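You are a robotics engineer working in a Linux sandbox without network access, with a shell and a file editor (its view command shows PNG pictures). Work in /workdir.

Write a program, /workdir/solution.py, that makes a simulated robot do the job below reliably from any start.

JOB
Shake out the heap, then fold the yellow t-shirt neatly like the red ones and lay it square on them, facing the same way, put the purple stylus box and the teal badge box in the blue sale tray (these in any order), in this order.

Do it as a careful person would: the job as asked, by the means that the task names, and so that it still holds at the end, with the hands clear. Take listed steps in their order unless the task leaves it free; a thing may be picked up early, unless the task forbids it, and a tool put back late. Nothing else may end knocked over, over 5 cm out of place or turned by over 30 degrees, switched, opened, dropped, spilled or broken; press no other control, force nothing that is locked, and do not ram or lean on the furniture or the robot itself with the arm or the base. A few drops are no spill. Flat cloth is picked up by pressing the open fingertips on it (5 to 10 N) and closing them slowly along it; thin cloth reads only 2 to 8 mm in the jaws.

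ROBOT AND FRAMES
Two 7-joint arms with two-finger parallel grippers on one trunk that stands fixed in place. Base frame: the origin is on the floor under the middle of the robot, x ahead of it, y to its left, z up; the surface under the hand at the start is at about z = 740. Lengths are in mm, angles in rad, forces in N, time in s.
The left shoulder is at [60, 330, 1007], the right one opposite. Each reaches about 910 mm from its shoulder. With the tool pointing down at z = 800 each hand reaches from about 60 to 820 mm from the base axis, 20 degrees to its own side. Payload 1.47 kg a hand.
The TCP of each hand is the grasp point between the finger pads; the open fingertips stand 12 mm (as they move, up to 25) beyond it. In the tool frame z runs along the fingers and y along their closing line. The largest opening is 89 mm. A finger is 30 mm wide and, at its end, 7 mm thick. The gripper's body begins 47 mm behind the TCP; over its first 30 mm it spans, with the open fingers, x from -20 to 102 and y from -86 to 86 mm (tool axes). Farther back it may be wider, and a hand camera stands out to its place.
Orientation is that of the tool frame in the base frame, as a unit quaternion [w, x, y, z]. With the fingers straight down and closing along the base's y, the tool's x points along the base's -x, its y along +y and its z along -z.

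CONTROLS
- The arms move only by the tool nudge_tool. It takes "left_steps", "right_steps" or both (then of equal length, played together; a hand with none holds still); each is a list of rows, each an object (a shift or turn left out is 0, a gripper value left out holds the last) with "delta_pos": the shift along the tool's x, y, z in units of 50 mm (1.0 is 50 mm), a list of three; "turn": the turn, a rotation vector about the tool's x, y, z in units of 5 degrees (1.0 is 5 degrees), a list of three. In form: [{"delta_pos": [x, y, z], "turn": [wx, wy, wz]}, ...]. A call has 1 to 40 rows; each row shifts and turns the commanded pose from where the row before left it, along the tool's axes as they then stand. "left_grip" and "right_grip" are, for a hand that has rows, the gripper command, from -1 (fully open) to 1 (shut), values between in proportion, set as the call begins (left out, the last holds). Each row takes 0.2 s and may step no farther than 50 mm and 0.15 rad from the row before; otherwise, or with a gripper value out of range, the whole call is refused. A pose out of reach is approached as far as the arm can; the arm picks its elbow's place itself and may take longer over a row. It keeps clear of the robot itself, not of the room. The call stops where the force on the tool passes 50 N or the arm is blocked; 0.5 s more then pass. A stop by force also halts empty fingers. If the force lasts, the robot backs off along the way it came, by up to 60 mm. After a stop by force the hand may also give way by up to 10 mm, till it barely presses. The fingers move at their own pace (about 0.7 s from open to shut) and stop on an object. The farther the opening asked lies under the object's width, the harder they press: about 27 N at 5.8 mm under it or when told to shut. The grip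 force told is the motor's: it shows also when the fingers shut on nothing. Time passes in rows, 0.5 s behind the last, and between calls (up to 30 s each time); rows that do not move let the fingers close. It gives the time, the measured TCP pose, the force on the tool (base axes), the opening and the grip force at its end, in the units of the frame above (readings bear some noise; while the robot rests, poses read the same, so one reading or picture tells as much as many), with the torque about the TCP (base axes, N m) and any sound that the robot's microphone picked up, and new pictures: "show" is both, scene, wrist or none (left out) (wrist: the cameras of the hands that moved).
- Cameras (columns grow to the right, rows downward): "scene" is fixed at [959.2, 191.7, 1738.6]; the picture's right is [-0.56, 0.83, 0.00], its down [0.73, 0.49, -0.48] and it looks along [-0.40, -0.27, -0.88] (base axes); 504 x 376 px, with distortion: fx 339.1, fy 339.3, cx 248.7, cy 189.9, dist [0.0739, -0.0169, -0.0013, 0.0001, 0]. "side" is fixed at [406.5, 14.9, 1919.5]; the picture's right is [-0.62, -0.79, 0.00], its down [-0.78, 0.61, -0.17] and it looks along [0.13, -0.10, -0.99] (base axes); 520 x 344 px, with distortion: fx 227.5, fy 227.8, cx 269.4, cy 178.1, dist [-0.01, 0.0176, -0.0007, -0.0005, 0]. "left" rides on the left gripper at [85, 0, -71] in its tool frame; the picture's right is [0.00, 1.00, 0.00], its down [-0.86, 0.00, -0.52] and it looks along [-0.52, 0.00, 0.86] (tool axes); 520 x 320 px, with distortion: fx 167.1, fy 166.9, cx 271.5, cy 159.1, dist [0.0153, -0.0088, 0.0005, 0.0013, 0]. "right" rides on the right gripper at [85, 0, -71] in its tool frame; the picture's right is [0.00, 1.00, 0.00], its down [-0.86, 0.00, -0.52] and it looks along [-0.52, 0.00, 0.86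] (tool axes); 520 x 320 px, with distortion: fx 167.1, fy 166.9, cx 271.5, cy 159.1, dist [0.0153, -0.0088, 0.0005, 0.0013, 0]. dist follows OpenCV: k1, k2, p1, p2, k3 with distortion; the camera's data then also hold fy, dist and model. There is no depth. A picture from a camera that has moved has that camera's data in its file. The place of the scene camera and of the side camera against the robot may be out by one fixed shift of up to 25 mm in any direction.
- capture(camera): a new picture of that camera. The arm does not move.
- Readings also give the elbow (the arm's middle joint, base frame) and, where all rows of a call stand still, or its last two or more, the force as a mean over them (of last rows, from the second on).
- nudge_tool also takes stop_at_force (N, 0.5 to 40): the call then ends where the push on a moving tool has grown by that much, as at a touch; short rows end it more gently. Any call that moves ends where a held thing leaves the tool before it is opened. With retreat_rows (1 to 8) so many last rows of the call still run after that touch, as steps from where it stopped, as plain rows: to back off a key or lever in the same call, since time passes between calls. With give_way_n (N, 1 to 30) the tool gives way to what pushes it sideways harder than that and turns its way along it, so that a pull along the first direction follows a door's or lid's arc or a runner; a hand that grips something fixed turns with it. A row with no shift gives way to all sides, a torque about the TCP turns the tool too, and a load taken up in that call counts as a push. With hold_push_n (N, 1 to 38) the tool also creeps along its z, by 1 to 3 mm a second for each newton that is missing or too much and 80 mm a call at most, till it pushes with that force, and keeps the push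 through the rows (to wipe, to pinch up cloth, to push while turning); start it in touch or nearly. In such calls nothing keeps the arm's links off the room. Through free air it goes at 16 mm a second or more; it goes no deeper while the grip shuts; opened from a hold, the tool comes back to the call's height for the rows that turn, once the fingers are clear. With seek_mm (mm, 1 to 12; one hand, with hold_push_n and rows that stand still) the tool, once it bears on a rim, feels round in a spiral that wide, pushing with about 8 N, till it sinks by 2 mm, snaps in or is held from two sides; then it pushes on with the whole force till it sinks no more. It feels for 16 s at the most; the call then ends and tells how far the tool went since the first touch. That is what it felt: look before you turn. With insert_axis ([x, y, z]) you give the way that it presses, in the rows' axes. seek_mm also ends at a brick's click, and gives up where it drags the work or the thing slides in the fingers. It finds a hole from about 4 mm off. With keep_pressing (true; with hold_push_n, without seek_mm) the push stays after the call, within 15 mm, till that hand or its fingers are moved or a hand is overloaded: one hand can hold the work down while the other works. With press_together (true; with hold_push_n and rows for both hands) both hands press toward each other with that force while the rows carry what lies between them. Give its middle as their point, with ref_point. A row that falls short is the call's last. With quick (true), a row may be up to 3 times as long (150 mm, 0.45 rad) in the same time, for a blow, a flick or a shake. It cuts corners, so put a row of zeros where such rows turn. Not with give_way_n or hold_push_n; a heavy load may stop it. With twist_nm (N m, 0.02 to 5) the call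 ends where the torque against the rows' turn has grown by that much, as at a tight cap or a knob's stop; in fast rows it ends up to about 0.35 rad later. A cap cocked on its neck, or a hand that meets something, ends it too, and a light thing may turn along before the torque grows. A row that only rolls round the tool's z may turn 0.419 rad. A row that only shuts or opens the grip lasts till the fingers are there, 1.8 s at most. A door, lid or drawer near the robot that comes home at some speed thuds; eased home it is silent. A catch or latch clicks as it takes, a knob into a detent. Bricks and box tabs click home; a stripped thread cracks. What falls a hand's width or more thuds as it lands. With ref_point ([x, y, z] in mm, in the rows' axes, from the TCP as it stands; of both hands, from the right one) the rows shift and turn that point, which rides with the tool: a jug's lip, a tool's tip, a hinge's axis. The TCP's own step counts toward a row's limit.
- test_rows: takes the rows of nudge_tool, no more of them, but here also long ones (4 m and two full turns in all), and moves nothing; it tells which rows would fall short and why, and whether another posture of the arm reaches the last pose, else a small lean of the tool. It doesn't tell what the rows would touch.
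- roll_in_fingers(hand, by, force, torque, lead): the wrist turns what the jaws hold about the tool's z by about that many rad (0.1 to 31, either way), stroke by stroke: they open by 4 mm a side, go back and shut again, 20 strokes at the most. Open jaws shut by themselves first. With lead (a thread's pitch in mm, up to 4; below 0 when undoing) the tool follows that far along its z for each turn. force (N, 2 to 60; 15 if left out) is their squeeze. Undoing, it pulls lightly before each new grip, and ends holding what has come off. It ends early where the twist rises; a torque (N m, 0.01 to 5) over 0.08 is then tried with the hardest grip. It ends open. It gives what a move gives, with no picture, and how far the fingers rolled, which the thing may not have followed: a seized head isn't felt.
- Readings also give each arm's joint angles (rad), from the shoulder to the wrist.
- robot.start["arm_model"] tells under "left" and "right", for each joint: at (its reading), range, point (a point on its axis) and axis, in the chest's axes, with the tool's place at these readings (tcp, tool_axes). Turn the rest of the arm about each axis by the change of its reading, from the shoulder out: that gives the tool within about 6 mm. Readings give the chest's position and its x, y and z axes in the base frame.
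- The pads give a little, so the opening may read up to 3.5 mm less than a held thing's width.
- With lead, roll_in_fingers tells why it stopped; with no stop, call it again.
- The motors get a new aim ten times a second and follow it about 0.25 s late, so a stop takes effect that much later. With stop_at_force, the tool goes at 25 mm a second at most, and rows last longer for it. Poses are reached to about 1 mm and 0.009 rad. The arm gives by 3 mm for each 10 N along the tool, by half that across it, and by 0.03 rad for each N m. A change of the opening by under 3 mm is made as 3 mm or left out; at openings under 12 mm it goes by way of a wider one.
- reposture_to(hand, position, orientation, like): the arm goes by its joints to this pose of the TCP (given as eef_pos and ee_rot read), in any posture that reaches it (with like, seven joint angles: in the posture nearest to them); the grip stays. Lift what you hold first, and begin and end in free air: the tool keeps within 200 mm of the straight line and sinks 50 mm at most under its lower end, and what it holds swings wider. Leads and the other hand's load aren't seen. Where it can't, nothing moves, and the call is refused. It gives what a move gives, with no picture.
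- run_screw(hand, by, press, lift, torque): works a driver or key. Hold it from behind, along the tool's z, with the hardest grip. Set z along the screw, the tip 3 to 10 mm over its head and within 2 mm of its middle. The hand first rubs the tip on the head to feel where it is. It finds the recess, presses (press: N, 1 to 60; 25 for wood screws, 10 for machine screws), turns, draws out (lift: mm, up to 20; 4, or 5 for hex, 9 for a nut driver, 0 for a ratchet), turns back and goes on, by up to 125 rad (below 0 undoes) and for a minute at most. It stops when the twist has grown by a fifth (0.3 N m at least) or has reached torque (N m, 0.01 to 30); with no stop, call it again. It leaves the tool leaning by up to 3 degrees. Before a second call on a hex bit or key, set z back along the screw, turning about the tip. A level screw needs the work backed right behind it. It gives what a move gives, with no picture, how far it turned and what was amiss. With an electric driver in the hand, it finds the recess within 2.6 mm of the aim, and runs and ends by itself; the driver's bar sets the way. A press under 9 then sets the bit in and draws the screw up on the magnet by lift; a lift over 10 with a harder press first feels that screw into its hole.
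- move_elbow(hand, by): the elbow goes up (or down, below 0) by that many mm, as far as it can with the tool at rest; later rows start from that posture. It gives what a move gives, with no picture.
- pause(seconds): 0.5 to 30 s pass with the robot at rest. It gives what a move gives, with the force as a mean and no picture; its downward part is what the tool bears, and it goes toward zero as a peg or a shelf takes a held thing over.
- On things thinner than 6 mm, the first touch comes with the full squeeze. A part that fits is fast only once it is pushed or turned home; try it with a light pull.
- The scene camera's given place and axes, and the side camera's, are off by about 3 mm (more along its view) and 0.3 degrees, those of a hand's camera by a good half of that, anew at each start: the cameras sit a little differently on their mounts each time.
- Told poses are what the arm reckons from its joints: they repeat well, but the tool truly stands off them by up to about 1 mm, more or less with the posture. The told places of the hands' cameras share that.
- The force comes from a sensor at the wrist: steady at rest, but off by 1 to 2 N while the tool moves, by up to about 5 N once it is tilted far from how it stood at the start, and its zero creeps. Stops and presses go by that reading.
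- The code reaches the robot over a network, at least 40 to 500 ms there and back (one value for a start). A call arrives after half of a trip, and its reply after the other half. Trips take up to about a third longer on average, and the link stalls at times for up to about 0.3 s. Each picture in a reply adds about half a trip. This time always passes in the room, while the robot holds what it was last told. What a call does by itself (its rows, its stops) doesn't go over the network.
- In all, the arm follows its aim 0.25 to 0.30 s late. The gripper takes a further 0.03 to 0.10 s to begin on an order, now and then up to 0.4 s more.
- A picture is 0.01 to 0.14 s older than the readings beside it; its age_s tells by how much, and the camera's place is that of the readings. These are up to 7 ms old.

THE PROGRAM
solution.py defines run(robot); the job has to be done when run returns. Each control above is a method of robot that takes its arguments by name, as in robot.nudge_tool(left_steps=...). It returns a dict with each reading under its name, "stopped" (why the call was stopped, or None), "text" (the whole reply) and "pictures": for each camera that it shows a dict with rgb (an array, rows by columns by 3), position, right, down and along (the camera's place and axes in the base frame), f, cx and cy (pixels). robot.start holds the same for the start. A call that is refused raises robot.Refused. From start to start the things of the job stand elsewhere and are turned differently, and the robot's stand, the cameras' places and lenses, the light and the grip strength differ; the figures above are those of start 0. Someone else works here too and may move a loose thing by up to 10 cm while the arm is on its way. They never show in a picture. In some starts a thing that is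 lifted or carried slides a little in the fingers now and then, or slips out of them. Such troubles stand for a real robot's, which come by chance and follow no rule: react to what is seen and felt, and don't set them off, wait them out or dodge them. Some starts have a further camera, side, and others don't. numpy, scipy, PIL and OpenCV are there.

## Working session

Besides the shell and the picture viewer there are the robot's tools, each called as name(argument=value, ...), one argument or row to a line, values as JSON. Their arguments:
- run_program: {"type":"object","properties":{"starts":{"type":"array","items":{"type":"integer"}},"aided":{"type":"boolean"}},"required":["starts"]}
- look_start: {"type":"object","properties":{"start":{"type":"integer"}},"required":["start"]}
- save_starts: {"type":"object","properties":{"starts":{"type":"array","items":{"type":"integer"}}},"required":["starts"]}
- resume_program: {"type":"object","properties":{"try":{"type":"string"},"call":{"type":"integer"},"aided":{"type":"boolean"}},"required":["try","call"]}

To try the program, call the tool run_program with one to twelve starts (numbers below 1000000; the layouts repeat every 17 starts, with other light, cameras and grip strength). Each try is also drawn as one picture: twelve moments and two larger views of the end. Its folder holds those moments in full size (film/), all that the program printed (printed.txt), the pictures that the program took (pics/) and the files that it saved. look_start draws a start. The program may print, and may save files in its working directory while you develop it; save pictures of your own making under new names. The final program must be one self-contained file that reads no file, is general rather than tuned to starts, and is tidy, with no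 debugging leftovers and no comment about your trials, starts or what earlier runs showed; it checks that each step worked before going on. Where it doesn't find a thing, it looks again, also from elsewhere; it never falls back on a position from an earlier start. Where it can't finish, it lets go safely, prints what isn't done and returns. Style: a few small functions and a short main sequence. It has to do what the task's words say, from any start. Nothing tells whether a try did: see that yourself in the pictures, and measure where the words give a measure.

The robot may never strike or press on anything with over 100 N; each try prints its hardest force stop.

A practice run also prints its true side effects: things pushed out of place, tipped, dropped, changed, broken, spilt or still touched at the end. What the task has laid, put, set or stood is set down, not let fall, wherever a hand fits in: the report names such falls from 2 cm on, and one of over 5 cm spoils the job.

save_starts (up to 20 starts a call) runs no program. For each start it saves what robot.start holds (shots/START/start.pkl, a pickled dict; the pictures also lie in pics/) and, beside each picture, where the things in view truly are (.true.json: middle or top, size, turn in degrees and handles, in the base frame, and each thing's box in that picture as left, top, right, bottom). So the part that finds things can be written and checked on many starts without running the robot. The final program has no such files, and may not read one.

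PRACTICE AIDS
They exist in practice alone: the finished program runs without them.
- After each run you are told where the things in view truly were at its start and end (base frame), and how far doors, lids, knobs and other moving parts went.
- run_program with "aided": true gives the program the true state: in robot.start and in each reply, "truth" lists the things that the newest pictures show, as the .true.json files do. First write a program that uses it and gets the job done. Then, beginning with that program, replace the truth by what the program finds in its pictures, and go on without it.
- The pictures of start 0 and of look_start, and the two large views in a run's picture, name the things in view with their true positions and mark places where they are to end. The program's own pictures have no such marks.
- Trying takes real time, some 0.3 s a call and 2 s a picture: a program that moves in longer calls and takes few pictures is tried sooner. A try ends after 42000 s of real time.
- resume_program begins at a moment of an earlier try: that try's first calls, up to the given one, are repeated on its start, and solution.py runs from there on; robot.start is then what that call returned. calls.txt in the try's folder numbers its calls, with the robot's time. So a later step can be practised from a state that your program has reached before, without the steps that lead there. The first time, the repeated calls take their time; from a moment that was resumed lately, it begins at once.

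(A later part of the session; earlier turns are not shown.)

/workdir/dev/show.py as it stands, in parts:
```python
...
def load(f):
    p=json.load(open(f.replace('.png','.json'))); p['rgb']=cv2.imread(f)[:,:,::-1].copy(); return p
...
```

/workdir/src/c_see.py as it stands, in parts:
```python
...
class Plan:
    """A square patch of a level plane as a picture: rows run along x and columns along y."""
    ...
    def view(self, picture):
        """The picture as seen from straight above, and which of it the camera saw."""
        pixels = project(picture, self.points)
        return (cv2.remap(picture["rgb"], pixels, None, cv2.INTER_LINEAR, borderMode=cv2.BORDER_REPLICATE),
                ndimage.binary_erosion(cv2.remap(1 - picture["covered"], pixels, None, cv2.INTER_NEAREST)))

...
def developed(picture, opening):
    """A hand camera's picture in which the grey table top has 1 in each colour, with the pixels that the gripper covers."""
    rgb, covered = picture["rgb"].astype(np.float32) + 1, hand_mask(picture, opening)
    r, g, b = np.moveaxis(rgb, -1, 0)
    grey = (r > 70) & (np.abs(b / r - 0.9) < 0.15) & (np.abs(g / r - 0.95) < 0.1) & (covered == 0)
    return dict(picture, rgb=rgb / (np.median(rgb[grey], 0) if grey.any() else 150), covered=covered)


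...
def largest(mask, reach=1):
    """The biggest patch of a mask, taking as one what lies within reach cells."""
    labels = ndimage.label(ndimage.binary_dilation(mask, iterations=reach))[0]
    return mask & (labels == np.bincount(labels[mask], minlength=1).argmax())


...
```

```bash
cd /workdir && cat src/e_fold.py src/f_boxes.py src/g_main.py; cat dev/logger.py dev/x5.py dev/ed.py
```

```text
# ---------------------------------------------------------------- folding and stacking

def side_of(hand):
    """The side of the cut that lies toward a hand when the collar is toward the robot."""
    return -SIDE[hand]


def fold_side(arms, shirt, far, crease):
    """Folds one side onto the back along a line of the cut: one hand takes the hem's corner, the other the sleeve."""
    near, side, ahead = HANDS[far == "left"], side_of(far), wrap(shirt.angle - 180)
    level = shirt.extreme([side, -2], HEM * side, 45)[1]
    corner = np.array([shirt.flank(side, level + 25, level + 70) - 6, level + 22])
    u, v = shirt.cuff(side)
    sleeve = np.array([min(u - 16, 222), np.clip(v, 330, 362)])
    grips = {far: pinch_pose(far, shirt.at(corner * [side, 1]), ahead), near: tilted(shirt.at(sleeve * [side, 1]), 0.5, ahead + 45 * SIDE[far], 26)}
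    ways = {far: (2 * (corner[0] - crease) - 26, 9, 36, np.zeros(2)), near: (2 * (sleeve[0] - crease) - 68, 11, 72, np.array([0, -14]))}
    fold_over(arms, grips, -side * shirt.axes[0], ways)


def fold_in_half(arms, sight, strip):
    """Folds the hem end over onto the collar end; the hands come upright on the way."""
    outline, grips, ways = strip.local(sight.outline), {}, {}
    for hand in HANDS:
        inset, heading = (strip.width / 2 - 30) * SIDE[hand], strip.angle + 90 * SIDE[hand]
        end = np.median(outline[(outline[:, 0] > 0) & (np.abs(outline[:, 1] - inset) < 15), 0])
        grips[hand] = pinch_pose(hand, strip.at(end - 7, inset), heading, 1)
        ways[hand] = strip.length - 10, TABLE + 20 - grips[hand][2], 36, [heading, 0] - grips[hand][3:]
    fold_over(arms, grips, -toward(strip.angle), ways, 50)


def squared(sight, length, step):
    """The block that the shirt makes, if it has the size that it should and nothing sticks out."""
    block = Block(sight.outline)
    if abs(block.width - FOLDED_WIDTH) > 22 or abs(block.length - length) > 22 or block.beyond(sight.outline).max() > 18:
        raise Trouble(f"the shirt is not square after {step}")
    return block


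def fold(arms, room, shirt):
    """Folds the shirt that lies on its face: both sides, then in half. Gives the block that it then makes."""
    fold_side(arms, shirt, "right", FOLDED_WIDTH / 2)
    shirt = fit_shirt(Frame(look_at_lane(arms, room), shirt.origin, shirt.angle), EDGE[:, 0] < 60)
    if max(shirt.flank(1, level, level + 60) for level in range(10, 380, 60)) > FOLDED_WIDTH / 2 + 30:
        raise Trouble("the shirt's side did not fold in")
    fold_side(arms, shirt, "left", np.clip(FOLDED_WIDTH - shirt.flank(1, 250, 420), 94, 114))
    sight = look_at_lane(arms, room, 8)
    fold_in_half(arms, sight, squared(sight, NAPE[1], "folding its sides"))
    return squared(look_at_lane(arms, room, 12), FOLDED_LENGTH, "folding it in half")


def stack(arms, pack, pile):
    """Lifts the folded shirt by its far edge and rolls it down onto the pile, toward the robot, which turns it face up."""
    inset, edge = pack.width / 2 - 28, pack.length / 2

    def station(block, ahead, height):
        return {hand: tilted(block.at(ahead, inset * SIDE[hand]), height, block.angle - 90, 28 * (hand == "left")) for hand in HANDS}

    pinch(arms, station(pack, edge - 7, 1), 50)
    start, hang = pile.length / 2 + 7, FOLDED_LENGTH
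    top = PILE_HEIGHT + hang + 40
    carry(arms, [station(pack, edge - 60, 125), station(pack, edge - 150, hang + 20), station(pack, edge - 150, top)]
          + [station(pile, start, top)] * 3, [220, 250, 250, 300, 300, 300])
    carry(arms, [station(pile, start - hang * back, PILE_HEIGHT + hang * up) for back, up in ((0.0, 1.0), (0.36, 0.70), (0.68, 0.35), (0.86, 0.07))],
          [120, 170, 170, 130])
    sweep_off(arms, {hand: -34 * toward(pile.angle) for hand in HANDS})


def check_stack(arms, room, pile):
    arms.move({"left": [arms.shifted("left", dz=60), room.aside("left")]})
    sight = Sight([look_down(arms, "right", pile.middle, 440)], pile.middle, 600, PILE_HEIGHT + 12)
    pack = squared(sight, FOLDED_LENGTH, "laying it on the pile")
    if np.abs(pile.local(pack.middle)).max() > 20 or abs(pack.angle - pile.angle) > 8 or sight.ink.sum() < 400:
        raise Trouble("the shirt does not lie square and face up on the pile")


def put_shirt_away(arms):
    room = Room(find_pile(arms), find_tray(arms))
    for tries_left in (2, 1, 0):
        shirt = shake_out(arms, room)
        try:
            pack = fold(arms, room, shirt)
            pile = find_pile(arms, [room.pile.middle])
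            stack(arms, pack, pile)
            break
        except Trouble:
            lay_down(arms, room)
            if not tries_left:
                raise
    check_stack(arms, room, pile)


# ---------------------------------------------------------------- boxes

def locate_box(arms, name, guesses=()):
    return search(arms, "left", [*guesses, *half_of_table("left")], 400, lambda picture: find_box(picture, name), name)


def box_grip(name, middle, angle, tray):
    """The heading and span of a grip across the box, or along it where a finger would come too near the tray."""
    _, length, width, _ = BOXES[name]
    fingers = [middle + side * (width / 2 + 25) * toward(angle + 90) + end * 15 * toward(angle) for side in (-1, 1) for end in (-1, 1)]
    heading, span = (angle, width) if tray.beyond(fingers).min() > 8 else (angle + 90, length)
    return heading_for("left", middle, heading), span


def touch_down(arms, hand, at, force=4):
    """Lowers a hand from above a pose till it meets something. Gives the fingertips' height there."""
    arms.attempt({hand: at}, 25, stop_at_force=force)
    return arms.tip(hand)[2] - TABLE


def pick_box(arms, name, middle, angle, tray):
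    """Takes a box from above. Gives the jaws' span on it."""
    heading, span = box_grip(name, middle, angle, tray)
    found = find_box(photograph(arms, {"left": pose(middle, 110, heading)})[0], name)
    if found is None or distance(found[0], middle) > 40:
        raise Trouble(f"the {name} is no longer where it was")
    middle, angle = found
    heading, span = box_grip(name, middle, angle, tray)
    arms.move({"left": [pose(middle, 70, heading), pose(middle, 48, heading)]}, [400, 150], min(span + 28, JAWS))
    if touch_down(arms, "left", pose(middle, 13, heading)) > 17:
        raise Trouble(f"a finger met something beside the {name}")
    arms.move({"left": [arms.pose["left"]] * 3 + [pose(middle, 40, heading), pose(middle, 63, heading)]}, [100, 100, 100, 120, 200], span - 5)
    check_box(arms, name, span)
    return span


def check_box(arms, name, span):
    if abs(arms.width("left") - span) > 4.4 or arms.reply["left_grasp_force"] < 5:
        raise Trouble(f"the {name} is not in the hand")


def place_box(arms, name, span, tray, side):
    """Sets the box down in one half of the tray, with its long side along the tray's axis."""
    slot = tray.at(0, 33 * side)
    heading = heading_for("left", slot, tray.angle + (90 if span == BOXES[name][1] else 0))
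    arms.move({"left": [pose(slot, 63, heading), pose(slot, 56, heading)]}, [200, 60])
    check_box(arms, name, span)
    if touch_down(arms, "left", pose(slot, 12, heading), 3) > 36:
        raise Trouble(f"the {name} met something above the tray's floor")
    arms.move({"left": [arms.pose["left"]] * 2 + [pose(slot, 60, heading), pose(slot, 120, heading)]}, [100, 100, 120, 400], span + 10)


def put_aside(arms, tray):
    """Frees the left hand; a box that it holds is set down on the table beside the tray."""
    heading = arms.pose["left"][3]
    if arms.width("left") > 15 and arms.reply["left_grasp_force"] > 5:
        spot = [450, tray.middle[1] - 220]
        arms.attempt({"left": [pose(arms.pose["left"], 90, heading), pose(spot, 90, heading), pose(spot, 45, heading)]}, 200)
        touch_down(arms, "left", pose(spot, 2, heading), 3)
    arms.attempt({"left": [arms.pose["left"]] * 2 + [pose(arms.pose["left"], 130, heading)]}, [100, 100, 200], min(arms.width("left") + 12, JAWS))


def sell_box(arms, name, side):
    """Puts a box in the tray and looks whether it is there; if not, it starts again from where the box is now."""
    guesses = []
    for tries_left in range(5, -1, -1):
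        tray = find_tray(arms)
        middle, angle = locate_box(arms, name, guesses)
        if tray.beyond(middle) < -25:
            return
        if tries_left:
            try:
                place_box(arms, name, pick_box(arms, name, middle, angle, tray), tray, side)
                guesses = [tray.middle]
            except Trouble:
                put_aside(arms, tray)
    raise Trouble("it did not stay in the hand or in the tray")


# ---------------------------------------------------------------- the job

def clear_hands(arms):
    arms.attempt({hand: [arms.pose[hand]] * 2 + [arms.shifted(hand, dz=max(0, TABLE + 250 - arms.pose[hand][2]))] for hand in HANDS}, [100, 100, 300], JAWS)


def run(robot):
    arms = Arms(robot)
    steps = [("shaking out, folding and stacking the yellow t-shirt", put_shirt_away, ())]
    steps += [(f"putting the {name} in the tray", sell_box, (name, side)) for name, side in zip(BOXES, (-1, 1))]
    for title, step, details in steps:
        try:
            step(arms, *details)
        except (Trouble, robot.Refused) as trouble:
            print(f"Not done: {title} ({trouble})")
            clear_hands(arms)


import time as _time, sys as _sys, traceback as _tb
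class _Logged:
    def __init__(s, robot):
        s._r = robot; s.start = robot.start; s.Refused = robot.Refused; s.n = 0; s.truth = {}; s.note(robot.start)
    def note(s, r):
        for t in r.get("truth", []) or []:
            if isinstance(t, dict) and not ("red" in t.get("name", "") and t["centre"][2] < 760): s.truth[t["name"]] = t
    def __getattr__(s, name):
        f = getattr(s._r, name)
        def call(**k):
            import inspect
            t0 = _time.time(); r = f(**k); s.n += 1; s.note(r)
            who = "<".join([q.function for q in inspect.stack(0)[1:12] if q.function not in ("play", "move", "attempt", "run", "<module>") and q.function[0] not in "<_"][:2])
            if "left_eef_pos" in r:
                rows = len(k.get("left_steps") or k.get("right_steps") or [])
                line = f"{s.n} {_time.strftime('%H:%M')} {who} r{rows} t={r['time_s']} real={_time.time()-t0:.0f} " + " ".join(
                    f"{h[0].upper()}{np.round(r[h+'_eef_pos']).astype(int).tolist()} F{np.round(r[h+'_wrist_force']).astype(int).tolist()} w{r[h+'_width']}".replace(", ", ",") for h in HANDS if name != "nudge_tool" or h + "_steps" in k) + (f" STOP {r['stopped'][:110]}" if r["stopped"] else "")
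                if r.get("right_elbow", [0, 0])[1] < -440: line += f" ELBOW {r['right_elbow']}"
                for word in ("thud", "short", "sound", "hear"):
                    if word in r.get("text", ""): i = r["text"].index(word); line += " | " + r["text"][max(0, i - 60):i + 80].replace("\n", " ")
                _say(line)
            for t in r.get("truth", []) or []:
                if isinstance(t, dict) and "yellow" in t.get("name", ""): _say("      " + str({a: b for a, b in t.items() if a not in ("name", "box")}).replace(".0,", ",").replace(".0]", "]").replace(", ", ","))
            return r
        return call
def _say(*a):
    open("log.txt", "a").write(" ".join(map(str, a)) + "\n")
def _blk(b): return f"block {np.round(b.middle)} {b.angle:.1f} {b.length:.0f}x{b.width:.0f}"
def _sh(s): return f"shirt {np.round(s.at([0, 0]))} {s.angle:.1f} score {s.matches(EDGE, NORMALS).mean():.2f} flat {lies_flat(s)} print {s.shows_print()} cuffs {np.round(s.cuff(-1))} {np.round(s.cuff(1))}"
def _fmt(v):
    n = type(v).__name__
    if n == "Block": return _blk(v)
    if n == "Frame": return _sh(v)
    if n == "Sight": return f"sight {np.round(v.middle)} area {v.area/1000:.0f} hidden {v.hidden:.0f} ink {v.ink.sum()}"
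    if n in ("Arms", "Room", "function"): return ""
    if isinstance(v, dict): return "{" + " ".join(f"{k}:{_fmt(x)}" for k, x in v.items()) + "}"
    if isinstance(v, (list, tuple)): return "(" + " ".join(_fmt(x) for x in v) + ")"
    if isinstance(v, (np.ndarray, float)): return str(np.round(v).astype(int).tolist()).replace(" ", "")
    return str(v)
def _trace(*names, args=True):
    for _n in names:
        def _w(*a, _f=globals()[_n], _n=_n, **k):
            if args: _say(">>", _n, *[_fmt(x) for x in a if type(x).__name__ != "Sight"])
            try: r = _f(*a, **k)
            except Exception as e: _say("!!", _n, repr(e)); raise
            if r is not None: _say("<<", _n, _fmt(r))
            return r
        globals()[_n] = _w

MOST_MOVES = 9
_trace("trail", "spread", "lay_from_hem", "turn_hem", "lay_down", "fold_side", "fold_in_half", "stack", "check_stack", "pick_box", "place_box", "put_aside", "pinch")
_trace("find_shirt", "find_hem", "find_pile", "find_tray", "locate_box", "shake_out", "fit_shirt", args=False)
def squared(sight, length, step):
    block = Block(sight.outline); _say("squared", step, _blk(block), "out", round(block.beyond(sight.outline).max()))
    if abs(block.width - FOLDED_WIDTH) > 60 or abs(block.length - length) > 60: raise SystemExit("bad fold")
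    return block
_lay_down = lay_down
def lay_down(arms, room):
    _say("TROUBLE", repr(_sys.exc_info()[1]))
    if any(q.name in ("fold", "stack") for q in _tb.extract_tb(_sys.exc_info()[2])): _lay_down(arms, room); raise SystemExit("back end")
    return _lay_down(arms, room)
_run = run
def run(robot):
    try: _run(_Logged(robot))
    except SystemExit as e: _say("EXIT", e)
    except Exception: _say(_tb.format_exc())
_check_stack = check_stack
def check_stack(arms, room, pile):
    try: _check_stack(arms, room, pile)
    finally:
        try:
            photograph(arms, {"right": pose(pile.middle + [0, 250], 50, 90, -12)}); photograph(arms, {"right": pose(pile.middle + [235, 40], 50, 0, -5)}); arms.move({"right": arms.shifted("right", dz=200)})
        except Trouble as e: _say("side view", e)
_put = put_shirt_away
def put_shirt_away(arms):
    resumed = arms.robot.start["time_s"] > 1
    try: _put(arms)
    except Trouble as e:
        if not resumed: raise
        _say("TROUBLE", e)
    if resumed: raise SystemExit("shirt done")
def sub(p,*pairs):
    p='/workdir/'+p; s=open(p).read()
    for a,b in pairs:
        assert a in s,(p,a)
        s=s.replace(a,b)
    open(p,'w').write(s)
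def cut(p,a,b,new):
    p='/workdir/'+p; s=open(p).read(); i=s.index(a); j=s.index(b,i) if b else len(s); open(p,'w').write(s[:i]+new+s[j:])
```

```bash
cd /workdir && export OMP_NUM_THREADS=1 OPENBLAS_NUM_THREADS=1; cat dev/be.py dev/plan.py dev/lg.sh; ls runs; nproc; python3 dev/be.py 016_start17 016_start22 016_start23 016_start28 016_start33
```

```text
import sys,re; sys.path[:0]=['/workdir/dev']; from plan import *
def row(d):
    log=open(d+'/log.txt').read(); px,py=map(float,re.findall(r'find_pile block \[ *(\S+) +(\S+)\]',log)[-1]); y=float(re.findall(r'shake_out shirt \[ *\S+ +(\S+?)\]',log)[-1])
    F=sorted(os.path.basename(f) for f in glob.glob(d+'/pics/*_right.png')); both=[f for f in F if os.path.exists(d+'/pics/'+f.replace('right','left'))]; after=[f for f in F if f>both[-1]]
    ims=[planview(d+'/pics/'+f.replace('right','left'),(px+110,y),570,6,1.5) for f in both[-4:]]
    side=[f for f in after if load(d+'/pics/'+f)['along'][2]>-0.9]; top=[f for f in after if f not in side]
    ims.append(planview(d+'/pics/'+top[-1],(px,py),330,55,330/380))
    for f in side: ims.append(cv2.resize(load(d+'/pics/'+f)['rgb'][::-1,::-1][0:190,155:345].copy(),None,fx=2,fy=2,interpolation=cv2.INTER_CUBIC))
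    return ims
if __name__=='__main__':
    R=[row(glob.glob('/workdir/runs/'+d+'*')[0]) for d in sys.argv[1:]]; n=4 if max(map(len,R))>5 else 5
    sheet([im for r in R for im in r+[r[0]*0]*(-len(r)%n)],n,'/workdir/view/a.png')
import sys; sys.path[:0]=['/workdir/dev','/workdir/sim']; from run import *
G=program(); globals().update({k:v for k,v in G.items() if k[0]!='_'})
def planview(f,mid=(510,20),size=600,h=6,step=1.0):
    P=[load(q) for q in(f,f.replace('left','right')) if os.path.exists(q)] if 'left' in f else [load(f)]
    pl=Plan(mid,size,h,step); V=[]
    for p in P: p['covered']=hand_mask(p,89); V.append(pl.view(p))
    im=V[0][0] if len(V)==1 else np.where((V[0][1]&((pl.y>np.mean([p['position'][1] for p in P]))|~V[1][1]))[...,None],V[0][0],V[1][0])
    im=np.ascontiguousarray(im[::-1,::-1]); n=im.shape[0]
    for v in range(-1000,1100,50):
        r=n-1-int((v-pl.origin[0])/step); c=n-1-int((v-pl.origin[1])/step)
        if 0<=r<n: cv2.line(im,(0,r),(8,r),(0,255,255)); cv2.putText(im,str(v),(10,r+3),0,0.3,(0,255,255))
        if 0<=c<n: cv2.line(im,(c,n),(c,n-8),(0,255,255)); cv2.putText(im,str(v),(c-10,n-10),0,0.3,(0,255,255))
    return lab(im,f.split('/')[-3]+' '+os.path.basename(f)[:3])
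if __name__=='__main__':
    cols=int(sys.argv[1]); mid=eval(sys.argv[2]); size=int(sys.argv[3]); step=float(sys.argv[4])
    sheet([planview(f,mid,size,step=step) for f in sys.argv[5:]],cols,'/workdir/view/a.png')
#!/bin/bash
python3 - "$@" <<'P'
import sys,re,os,numpy as np
for d in sys.argv[1:]:
    print('==',d); last=None
    for l in open(d+'/log.txt'):
        l=l.rstrip()
        if l.startswith('      {'):
            t=eval(l); k=(str(t.get('own_corners')).replace(' ',''),str(t.get('neck')).replace(' ',''),t.get('lies_open'),t.get('top_z'))
            if k!=last and not os.environ.get('Q'): print('       ',*k)
            last=k
        elif re.search('find_block|find_tray|locate_box|_box|photograph<search',l) and not os.environ.get('B'): pass
        elif os.environ.get('S') and re.match(r'\d+ \S+ (release|photograph|pinch<\w+ r[4-9])|>> pinch',l) and 'STOP' not in l: pass
        else: print(re.sub(r'^(\d+) \d\d:\d\d',r'\1',re.sub(r' real=\d+','',l))[:int(os.environ.get('W',200))])
P
002_start1
003_start2
003_start5
003_start7
004_start1
004_start3
005_start1
006_start1
007_start1
008_start0
008_start11
008_start16
008_start5
009_start1
010_start10
010_start4
011_start10
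012_start19
013_start19
014_start10
014_start11
014_start13
014_start2
015_start0
015_start10
015_start11
015_start13
015_start16
015_start6
016_start17
016_start22
016_start23
016_start28
016_start30
016_start33
1Traceback (most recent call last):
  File "/workdir/dev/be.py", line 11, in <module>
    R=[row(glob.glob('/workdir/runs/'+d+'*')[0]) for d in sys.argv[1:]]; n=4 if max(map(len,R))>5 else 5
       ~~~^^^^^^^^^^^^^^^^^^^^^^^^^^^^^^^^^^^^^^
  File "/workdir/dev/be.py", line 7, in row
    ims.append(planview(d+'/pics/'+top[-1],(px,py),330,55,330/380))
                                   ~~~^^^^
IndexError: list index out of range
```

View /workdir/view/a.png

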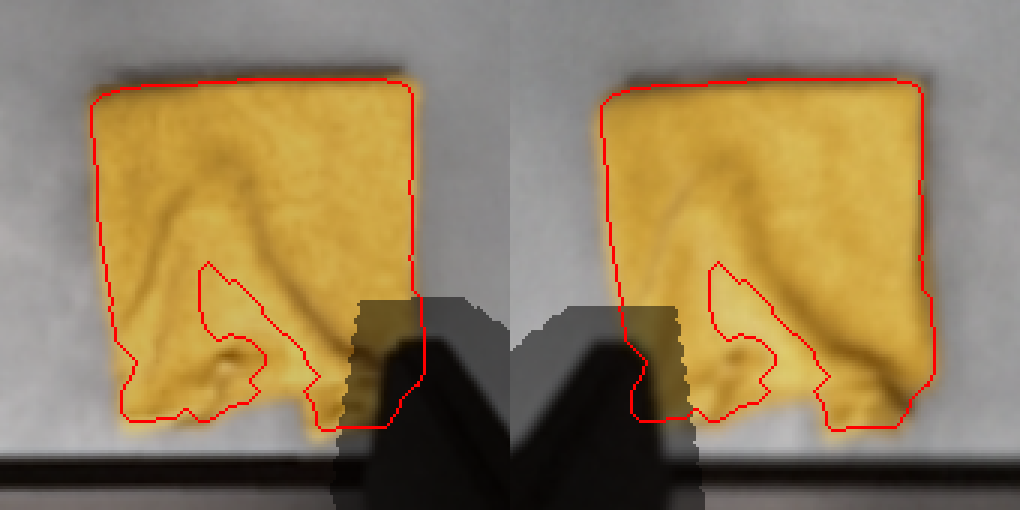

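```bash
cd /workdir && export OMP_NUM_THREADS=1 OPENBLAS_NUM_THREADS=1; python3 dev/be.py 016_start17 016_start22 016_start23
```

```text
(no output)
```

View /workdir/view/a.png

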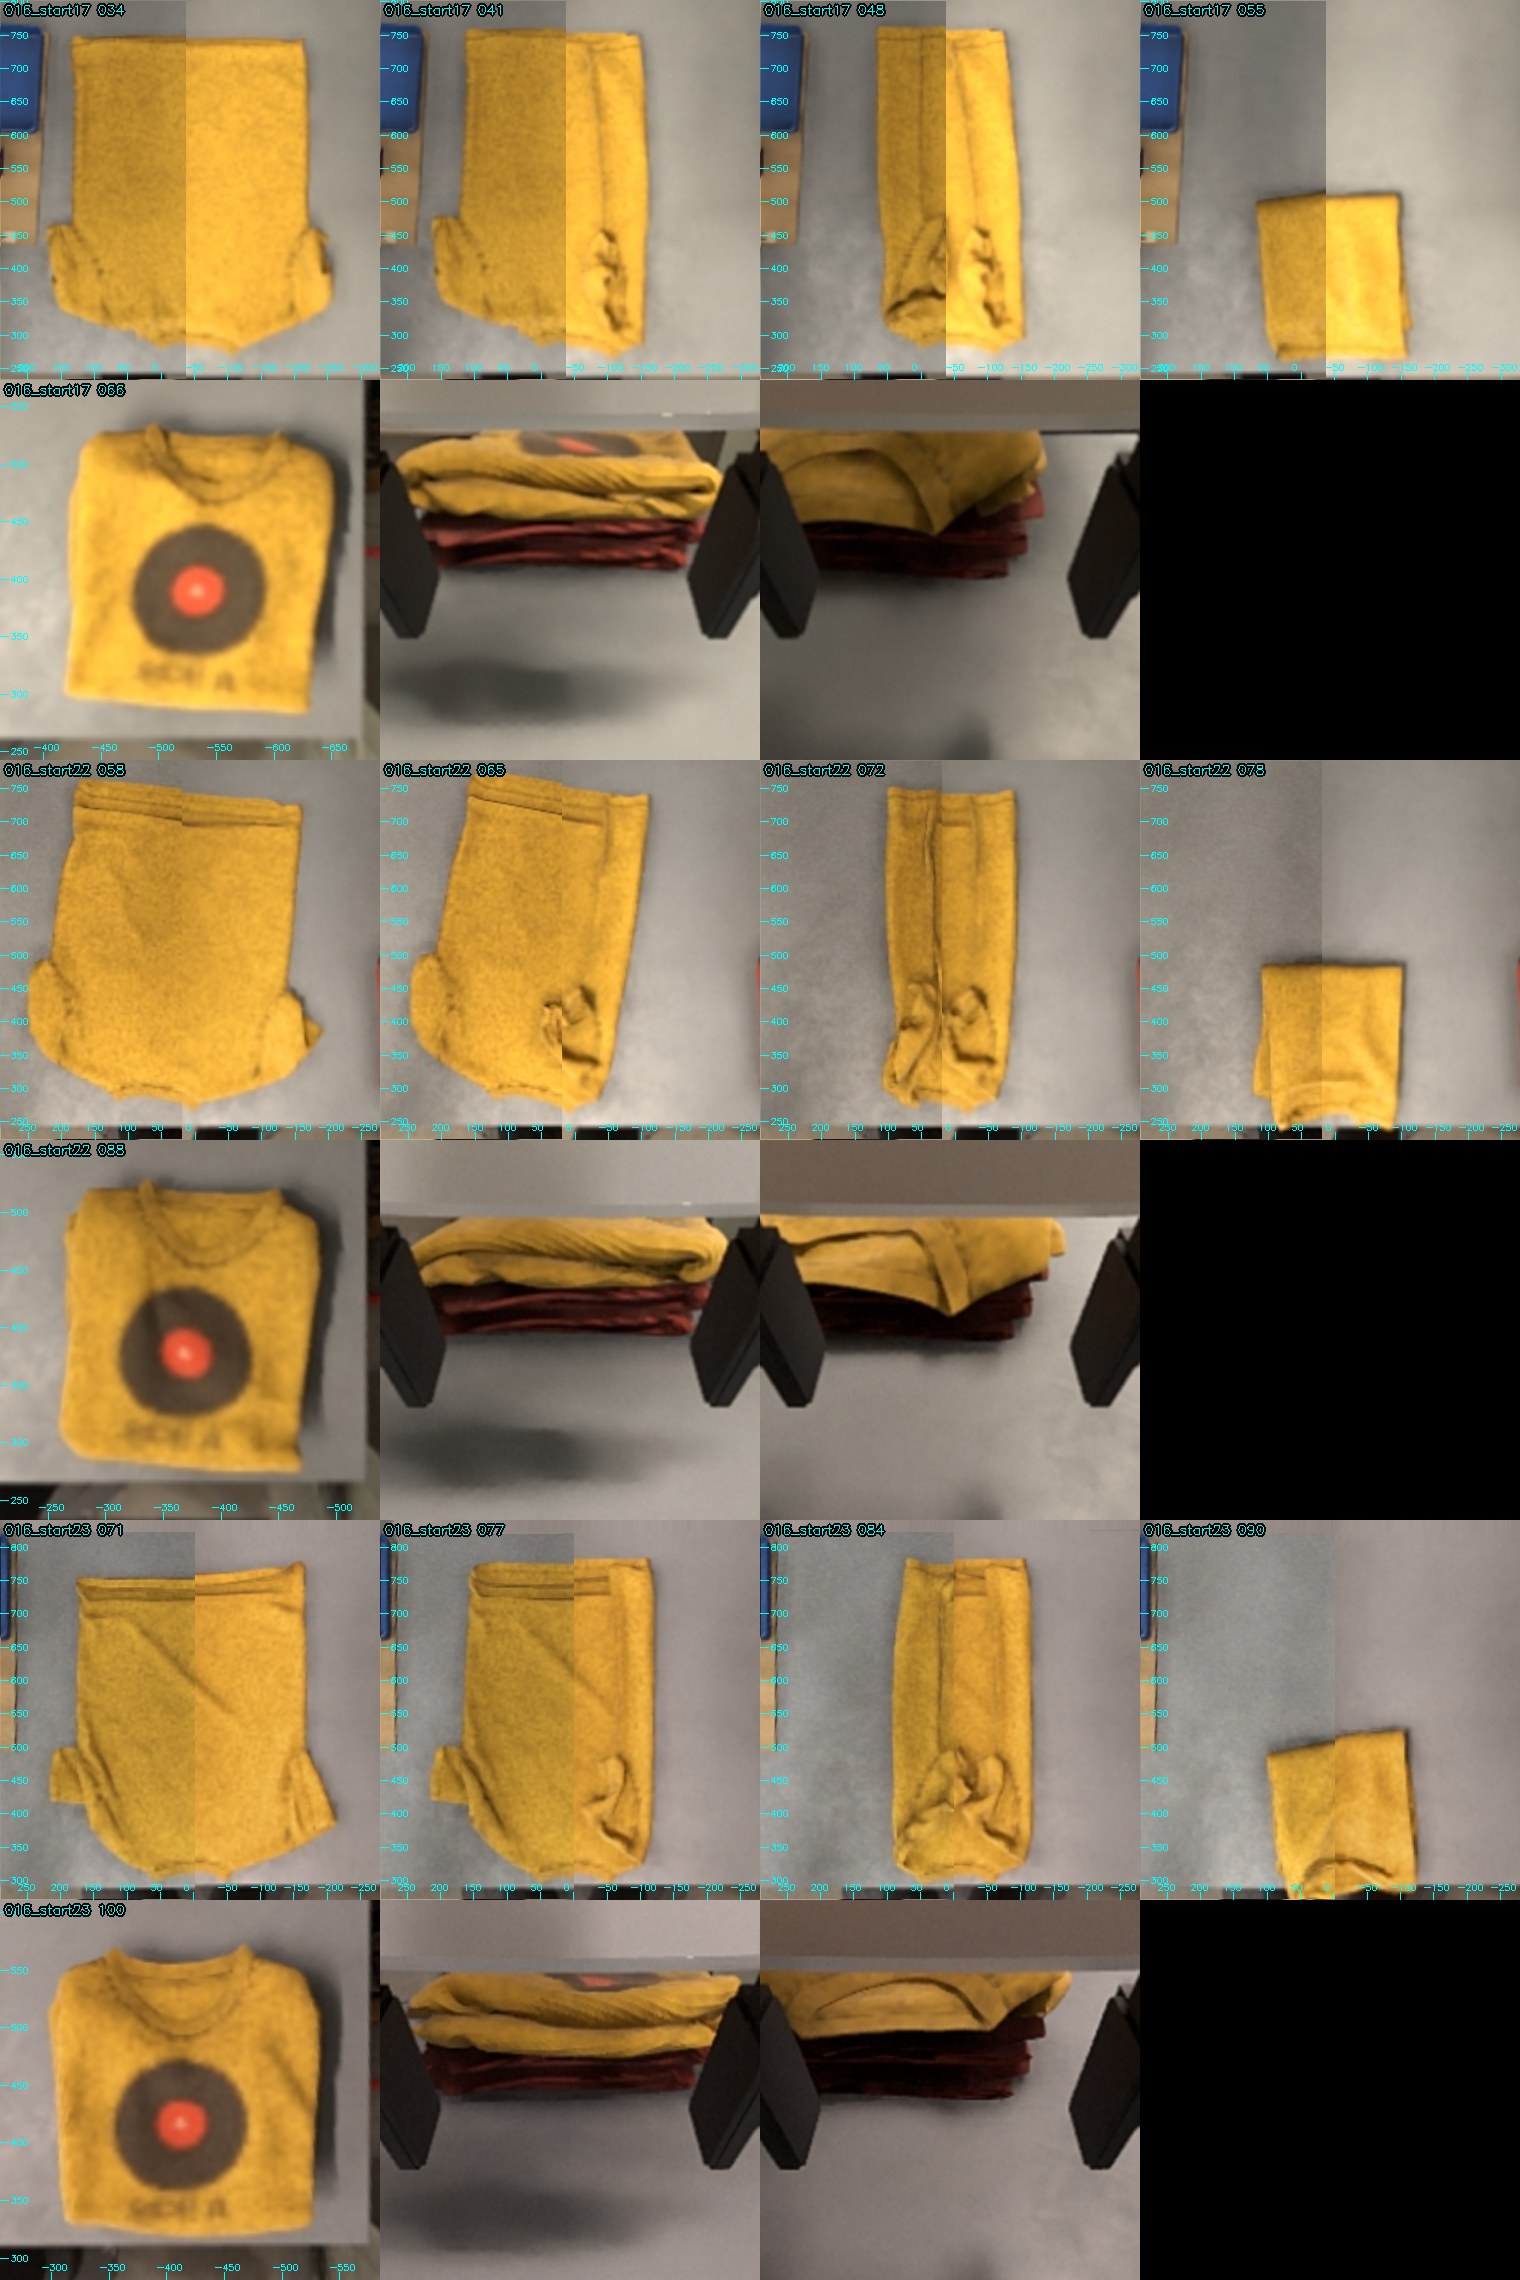

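```bash
cd /workdir && for s in 17 22 23 33; do echo == $s; ls runs/016_start$s | tr '\n' ' '; echo; grep '^      {' runs/016_start$s/log.txt | tail -1; grep -E 'squared|find_pile' runs/016_start$s/log.txt; done; cat shots/0/pics/*scene*.true.json | python3 -c "
import json,sys
d=json.load(sys.stdin)
for t in (d if isinstance(d,list) else d.get('things',d)):
    print({k:v for k,v in t.items() if k!='box'})"
```

```text
== 17
calls.txt film film.png log.txt pics printed.txt solution.py 
      {'centre': [405,-534,795],'corners': [[306,-422,803],[298,-628,810],[511,-645,781],[520,-440,789]],'top_z': 820,'own_corners': [[527,-460,785],[506,-611,785],[429,-602,797],[444,-517,786]],'lies_open': 0.28,'neck': [527,-551,780]}
<< find_pile block [ 407. -525.] 0.6 218x192
squared folding its sides block [522. -42.] 2.8 463x205 out 18
squared folding it in half block [390. -49.] 5.1 231x210 out 12
<< find_pile block [ 408. -527.] -1.7 218x194
squared laying it on the pile block [ 407. -536.] -4.4 233x221 out 7
== 22
calls.txt film film.png log.txt pics printed.txt solution.py 
      {'centre': [390,-370,796],'corners': [[298,-269,800],[280,-466,812],[491,-482,797],[517,-281,786]],'top_z': 822,'own_corners': [[503,-308,784],[487,-454,797],[385,-371,792],[427,-310,808]],'lies_open': 0.28,'neck': [518,-393,778]}
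<< find_pile block [ 399. -375.] -1.5 217x196
squared folding its sides block [509.   5.] 0.3 458x190 out 12
squared folding it in half block [373.   7.] -4.8 223x208 out 26
<< find_pile block [ 398. -373.] -1.9 218x194
squared laying it on the pile block [ 399. -374.] -3.9 237x213 out 7
== 23
calls.txt film film.png log.txt pics printed.txt solution.py 
      {'centre': [433,-417,795],'corners': [[551,-322,791],[335,-316,805],[332,-520,812],[545,-514,802]],'top_z': 821,'own_corners': [[545,-342,786],[541,-489,792],[473,-432,789],[460,-423,786]],'lies_open': 0.3,'neck': [556,-411,783]}
<< find_pile block [ 446. -419.] 1.2 218x195
squared folding its sides block [541. -14.] 0.3 462x206 out 10
squared folding it in half block [395. -15.] 4.0 227x208 out 13
<< find_pile block [ 446. -420.] 1.1 218x194
squared laying it on the pile block [ 440. -420.] 0.7 236x226 out 10
== 33
calls.txt film film.png log.txt pics printed.txt solution.py 
      {'centre': [410,-333,795],'corners': [[511,-215,784],[289,-243,803],[321,-459,796],[538,-407,769]],'top_z': 821,'own_corners': [[464,-206,764],[518,-423,779],[424,-375,804],[442,-274,807]],'lies_open': 0.31,'neck': [529,-314,770]}
<< find_pile block [ 406. -337.] 9.7 215x194
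squared folding its sides block [516.  62.] 2.5 443x206 out 16
squared folding it in half block [392.  53.] 3.0 218x228 out 13
<< find_pile block [ 406. -333.] 8.5 216x193
squared laying it on the pile block [ 411. -335.] 8.8 227x228 out 11
{'name': 'yellow t-shirt', 'centre': [711.0, -528.0, 775.0], 'corners': [[737.0, -439.0, 752.0], [605.0, -456.0, 744.0], [719.0, -641.0, 743.0], [812.0, -595.0, 747.0]], 'top_z': 867.0, 'own_corners': [[631.0, -521.0, 742.0], [707.0, -505.0, 741.0], [724.0, -627.0, 741.0], [653.0, -453.0, 743.0]], 'lies_open': 0.17, 'neck': [802.0, -584.0, 742.0]}
{'name': 'purple stylus box', 'centre': [556.0, 262.0, 761.0], 'size': [60.0, 40.0, 24.0], 'yaw': -91.0, 'tilt': 0, 'foot_top_z': [749.0, 773.0]}
{'name': 'sale tray', 'top': [676.0, 254.0, 753.0], 'size': [154.0, 144.0], 'yaw': -94.0}
{'name': 'teal badge box', 'centre': [413.0, 279.0, 760.0], 'size': [70.0, 40.0, 28.0], 'yaw': -23.0, 'tilt': 8, 'foot_top_z': [740.0, 779.0]}
{'name': 'sale board', 'centre': [596.0, 259.0, 744.0], 'size': [170.0, 320.0, 9.0], 'yaw': -94.0, 'tilt': 0, 'foot_top_z': [740.0, 749.0]}
{'name': 'folded red t-shirt', 'centre': [406.0, -524.0, 771.0], 'size': [215.0, 244.0, 21.0], 'yaw': -91.0, 'tilt': 0, 'foot_top_z': [761.0, 781.0]}
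```

```bash
cd /workdir && export OMP_NUM_THREADS=1 OPENBLAS_NUM_THREADS=1; S=1 Q=1 W=170 dev/lg.sh runs/016_start33 runs/016_start30 | grep -vE '^[0-9]+ ' | head -90; ls runs/016_start33/pics runs/016_start30/pics | grep png | tr '\n' ' '
```

```text
== runs/016_start33
<< find_pile block [ 406. -337.] 9.7 215x194
<< find_shirt sight [ 751. -331.] area 29 hidden 0 ink 234
>> trail
<< trail ([507,285] False)
<< find_shirt sight [569. 109.] area 43 hidden 0 ink 228
>> spread   ([681,-37] [495,285])
<< spread ([347,-141] True)
<< find_shirt sight [462. 102.] area 93 hidden 0 ink 1830
<< find_hem shirt [602. 113.] 182.8 score 0.14 flat False print True cuffs [190. 242.] [243. 271.]
<< fit_shirt shirt [612. 107.] 183.5 score 0.22 flat False print True cuffs [199. 250.] [233. 284.]
>> lay_from_hem   {left:[588,240,740,-87,0] right:[604,-10,740,93,0]}
<< find_shirt sight [503.  59.] area 156 hidden 0 ink 0
<< find_hem shirt [730.  59.] 182.0 score 0.42 flat False print False cuffs [216. 334.] [191. 318.]
<< fit_shirt shirt [735.  73.] 183.6 score 0.51 flat False print False cuffs [212. 334.] [195. 329.]
>> lay_from_hem   {left:[713,190,740,-88,0] right:[728,-58,745,92,22]}
<< find_shirt sight [513.  63.] area 155 hidden 0 ink 0
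<< find_hem shirt [737.  59.] 181.5 score 0.42 flat False print False cuffs [224. 280.] [192. 321.]
<< fit_shirt shirt [742.  63.] 180.6 score 0.51 flat True print False cuffs [215. 289.] [201. 323.]
<< fit_shirt shirt [742.  63.] 180.6 score 0.51 flat True print False cuffs [215. 289.] [201. 323.]
<< shake_out shirt [742.  63.] 180.6 score 0.51 flat True print False cuffs [215. 289.] [201. 323.]
>> fold_side  shirt [742.  63.] 180.6 score 0.51 flat True print False cuffs [215. 289.] [201. 323.] right 104
<< fit_shirt shirt [744.  48.] 178.7 score 0.35 flat False print False cuffs [217. 283.] [ 91. 280.]
>> fold_side  shirt [744.  48.] 178.7 score 0.35 flat False print False cuffs [217. 283.] [ 91. 280.] left 114
squared folding its sides block [516.  62.] 2.5 443x206 out 16
>> fold_in_half  block [516.  62.] 2.5 443x206
squared folding it in half block [392.  53.] 3.0 218x228 out 13
<< find_pile block [ 406. -333.] 8.5 216x193
>> stack  block [392.  53.] 3.0 218x228 block [ 406. -333.] 8.5 216x193
>> check_stack   block [ 406. -333.] 8.5 216x193
squared laying it on the pile block [ 411. -335.] 8.8 227x228 out 11
== runs/016_start30
<< find_pile block [ 456. -322.] 5.1 218x197
<< find_shirt sight [ 784. -327.] area 29 hidden 0 ink 0
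>> trail
<< trail ([515,304] False)
<< find_shirt sight [556. 102.] area 50 hidden 0 ink 0
>> spread   ([571,-110] [501,316])
<< spread ([355,-133] True)
<< find_shirt sight [417.  89.] area 57 hidden 0 ink 0
>> spread   ([549,134] [361,-148])
<< spread ([355,241] True)
<< find_shirt sight [479.  94.] area 86 hidden 0 ink 0
>> spread   ([703,170] [349,252])
<< spread ([355,-90] True)
<< find_shirt sight [520.  95.] area 158 hidden 0 ink 0
>> spread   ([791,66] [327,-76])
<< spread ([355,328] True)
<< find_shirt sight [511.  66.] area 133 hidden 0 ink 0
<< find_hem shirt [695.  61.] 180.0 score 0.42 flat False print False cuffs [275. 330.] [239. 356.]
<< fit_shirt shirt [698.  66.] 180.5 score 0.46 flat False print False cuffs [274. 331.] [240. 361.]
>> lay_from_hem   {left:[689,211,740,-90,0] right:[689,-89,740,90,0]}
!! find_shirt Trouble('the yellow shirt is not in sight')
!! shake_out Trouble('the yellow shirt is not in sight')
000_left.png 000_right.png 000_scene.png 000_side.png 004_right.png 005_left.png 006_left.png 006_right.png 009_right.png 017_left.png 017_right.png 028_left.png 028_right.png 038_left.png 038_right.png 048_left.png 048_right.png 057_left.png 057_right.png 064_left.png 064_right.png 067_right.png 068_right.png 069_right.png 070_right.png 071_right.png 073_right.png 074_right.png 076_left.png 077_left.png 079_left.png 080_left.png 088_left.png 090_left.png 091_left.png 092_left.png 093_left.png 101_left.png 103_left.png 000_left.png 000_right.png 000_scene.png 000_side.png 004_right.png 005_left.png 006_left.png 006_right.png 009_right.png 017_left.png 017_right.png 027_left.png 027_right.png 034_left.png 034_right.png 042_left.png 042_right.png 049_left.png 049_right.png 056_left.png 056_right.png 063_left.png 063_right.png 064_right.png 073_right.png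 075_right.png 076_right.png 078_left.png 080_left.png 081_left.png 089_left.png 090_left.png 091_left.png 093_left.png 094_left.png 103_left.png 105_left.png 
```

```bash
cd /workdir && export OMP_NUM_THREADS=1 OPENBLAS_NUM_THREADS=1; P=runs/016_start33/pics; Q=runs/016_start30/pics; python3 dev/plan.py 4 560,60 680 1.8 $P/027_left.png $P/034_left.png $P/042_left.png $P/049_left.png $P/056_left.png $P/063_left.png $Q/057_left.png $Q/064_left.png
```

```text
(no output)
```

View /workdir/view/a.png

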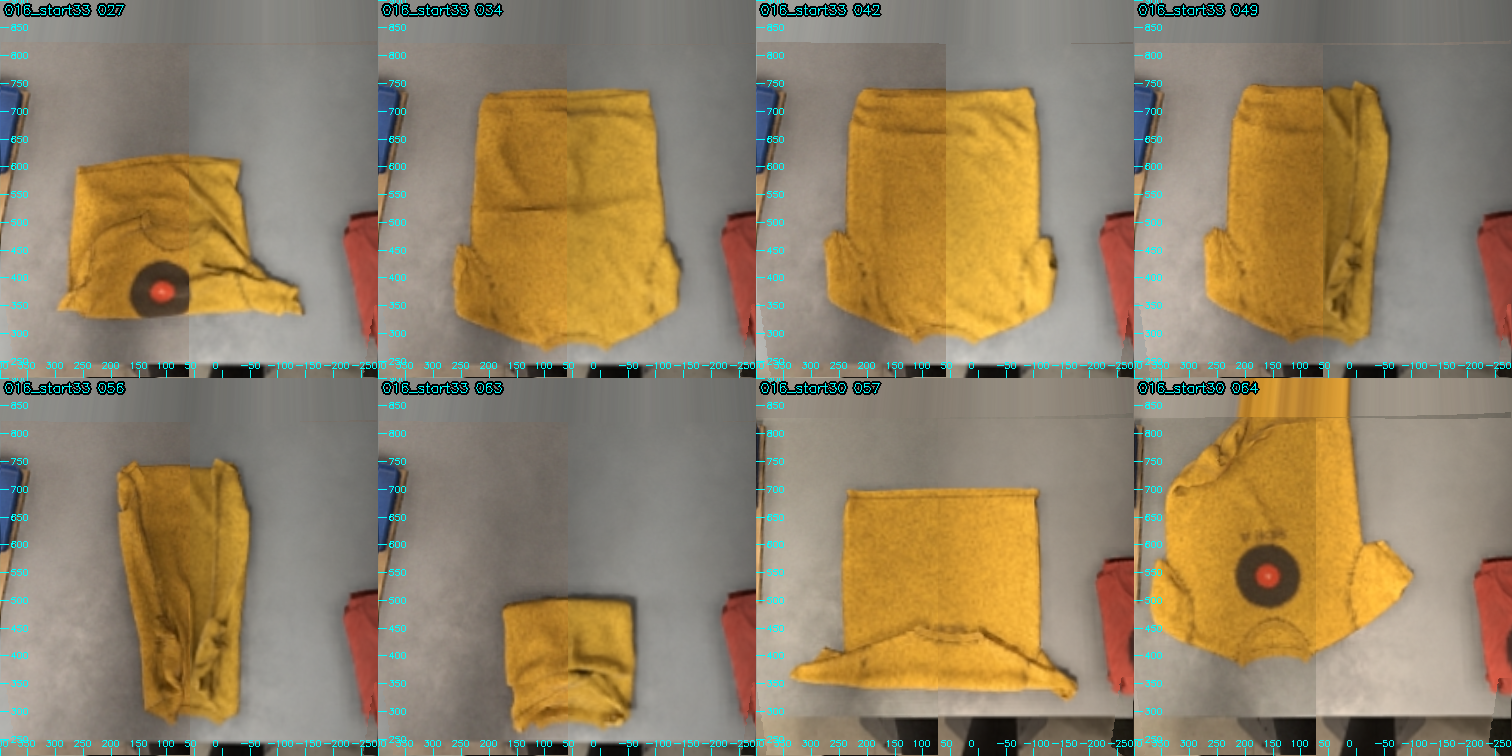

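```bash
cd /workdir && export OMP_NUM_THREADS=1 OPENBLAS_NUM_THREADS=1; cp -r src src_v5; cat dev/v6.py; cat sim/run.py | head -60; cat dev/dry.py; cat > dev/s1.py <<'E'
import sys; sys.path[:0]=['/workdir/dev']; from plan import *
for f in ['runs/016_start28/pics/059_left.png','runs/016_start28/pics/059_right.png']:
    p=developed(load(f),89); pl=Plan([400,0],700,12); rgb,seen=pl.view(p); r,g,b=np.moveaxis(rgb,-1,0)
    m=ndimage.binary_erosion(ndimage.binary_fill_holes(largest(seen&(b<0.75*r)&(g>0.7*r))),iterations=4)
    print(np.percentile((b/r)[m],[1,50,90,99,100]).round(2),np.percentile((g/r)[m],[0,1,50,99]).round(2),np.percentile(r[m],[0,1,50,99]).round(2))
E
python3 dev/s1.py
```

```text
import sys; sys.path[:0]=['/workdir/dev','/workdir/sim']; from run import *
G=program(); globals().update({k:v for k,v in G.items() if k[0]!='_'})
def draw(s,sh=None,pts=(),text='',pair=()):
    im=np.where(s.views[0][1][...,None]&((s.plan.y>s.middle[1])|~s.views[-1][1])[...,None],s.views[0][0],s.views[-1][0]); im=np.clip(im*160,0,255).astype(np.uint8).copy(); px=lambda p:tuple(int(v) for v in s.plan.cells(p)[::-1])
    for p in s.outline[::2]: im[px(p)[::-1]]=(0,0,0)
    if sh:
        for p,m in zip(sh.at(EDGE),sh.matches(EDGE,NORMALS)): cv2.circle(im,px(p),1,(int(255*(1-m)),int(255*m),255*int(m<0.3)),-1)
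        cv2.circle(im,px(sh.at(PRINT)),4,(255,255,255),1)
    for p in pts: cv2.circle(im,px(p[:2]),5,(0,0,255),1)
    for p in pair: cv2.circle(im,px(p[:2]),3,(255,0,255),-1)
    return lab(np.ascontiguousarray(im[::-1,::-1][95:-75,70:-70]),text)
def real_sight(f,w=89,h=4):
    P=[developed(load(q),w) for q in(f,f.replace('left','right'))]
    return Sight(P,[520,(P[0]['position'][1]+P[1]['position'][1])/2],1000,h)
if __name__=='__main__':
    ims=[]
    for f in sys.argv[2:]:
        s=real_sight(glob.glob('/workdir/runs/'+f.replace(':','*/pics/')+'_left.png')[0],89 if f[:3]>'005' else 58)
        h=find_hem(s); sh=h and fit_shirt(h); ims.append(draw(s,sh,s.corners(),text=f'{f} flat {sh and lies_flat(sh)} up {h and h.face_up()}'))
    sheet(ims,int(sys.argv[1]),'/workdir/view/a.png')
import sys,time,os,glob,pickle; sys.path[:0]=['/workdir/dev','/workdir/sim']; from show import *; from world import *
def program(extra=''):
    G={}; exec(compile(''.join(open(f).read() for f in sorted(glob.glob('/workdir/src/?_*.py'))),'prog','exec'),G); return G
def make(k,c=None,**kw):
    w=World(k,c,**kw); x=np.load(f'/workdir/sim/heaps/{k%40}.npy'); a=k//40*1.3; x[:,:2]=x[:,:2]@np.array([[np.cos(a),np.sin(a)],[-np.sin(a),np.cos(a)]]); x[:,:2]+=w.T['yellow t-shirt']['centre'][:2]; w.c.set(x)
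    w.lane=(w.pile[1]+107+w.tray[1]-85)/2; return w
def held_uv(w): return {h:w.c.uv[g['i']].mean(0).round().tolist()+[int(np.ptp(w.c.uv[g["i"]],axis=0).max())] for h,g in w.held.items() if g}
import sys; sys.path[:0]=['/workdir/sim']
from run import *
os.makedirs('/tmp/dry',exist_ok=True); src=open('/workdir/solution.py').read(); os.chdir('/tmp/dry'); open('log.txt','w')
G={}; exec(compile(src,'solution','exec'),G); k=int(sys.argv[1])
c=Cloth(kb=0.004,drag=0.003,damp=1.0,ndamp=0.8,seam=0.0,mu=0.4,muc=0.3); w=make(k,c)
if len(sys.argv)>2: r=w.T['folded red t-shirt']['centre']; w.c.flat([r[0]+120,0],float(sys.argv[2]),int(sys.argv[3]))
o=w.reply
def reply(*a,**kw):
    r=o(*a,**kw); r['left_grasp_force']=0; 
    if not r['pictures']: r.pop('truth')
    return r
fr=[]
def ons(w):
    if int(round(w.t*50))%25==0 and os.environ.get("T0") and float(os.environ["T0"])<w.t<float(os.environ["T1"]): fr.append(lab(c.view(c=(400,-280),res=2.4,half=420),f"{w.t:.1f} zmin {c.x[:,2].min()-740:.0f} zmax {c.x[:,2].max()-740:.0f}"))
w.onstep=ons
w.reply=reply; G['run'](w); print(w.t,w.awake)
if fr: sheet(fr,6,"/workdir/view/a.png")
[0.24 0.32 0.38 0.45 0.49] [0.65 0.74 0.79 0.88] [0.96 1.2  1.57 1.61]
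[0.2  0.33 0.4  0.5  0.53] [0.67 0.7  0.8  0.9 ] [0.81 1.05 1.59 1.69]
```

```bash
cd /workdir && export OMP_NUM_THREADS=1 OPENBLAS_NUM_THREADS=1; cat > dev/s2.py <<'E'
import sys,re; sys.path[:0]=['/workdir/dev']; from plan import *
for d in sorted(glob.glob('runs/01[056]*')):
    log=open(d+'/log.txt').read(); t=re.findall(r'find_tray block \[ *(\S+) +(\S+)\]',log)
    if not t: continue
    tx,ty=map(float,t[0]); out=[]
    for f in sorted(glob.glob(d+'/pics/*_left.png'))[1:4]:
        p=developed(load(f),89); pl=Plan([tx-120,ty],300,9); rgb,seen=pl.view(p); r,g,b=np.moveaxis(rgb,-1,0)
        m=ndimage.binary_erosion(seen&(b<0.72*r)&(g>0.62*r),iterations=2)
        if m.sum()>100: out.append(f"{np.percentile((b/r)[m],[1,10,50]).round(2)} g {np.median((g/r)[m]):.2f}")
    print(d,*out)
E
python3 dev/s2.py
```

```text
runs/010_start10 [0.55 0.57 0.59] g 0.82 [0.52 0.55 0.58] g 0.80 [0.56 0.58 0.6 ] g 0.82
runs/010_start4 [0.58 0.59 0.61] g 0.83 [0.55 0.56 0.61] g 0.82 [0.58 0.59 0.61] g 0.83
runs/016_start17 [0.59 0.6  0.61] g 0.84 [0.58 0.59 0.61] g 0.83 [0.58 0.59 0.61] g 0.83
runs/016_start22 [0.57 0.59 0.61] g 0.82 [0.58 0.6  0.62] g 0.84 [0.58 0.6  0.62] g 0.84
runs/016_start23 [0.56 0.58 0.61] g 0.82 [0.58 0.6  0.62] g 0.83 [0.58 0.6  0.62] g 0.83
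runs/016_start28 [0.59 0.6  0.62] g 0.84 [0.57 0.59 0.6 ] g 0.83 [0.57 0.58 0.6 ] g 0.82
runs/016_start30 [0.54 0.56 0.59] g 0.81 [0.58 0.6  0.61] g 0.83 [0.59 0.6  0.61] g 0.83
runs/016_start33 [0.52 0.56 0.59] g 0.81 [0.58 0.6  0.61] g 0.83 [0.58 0.59 0.61] g 0.83
```

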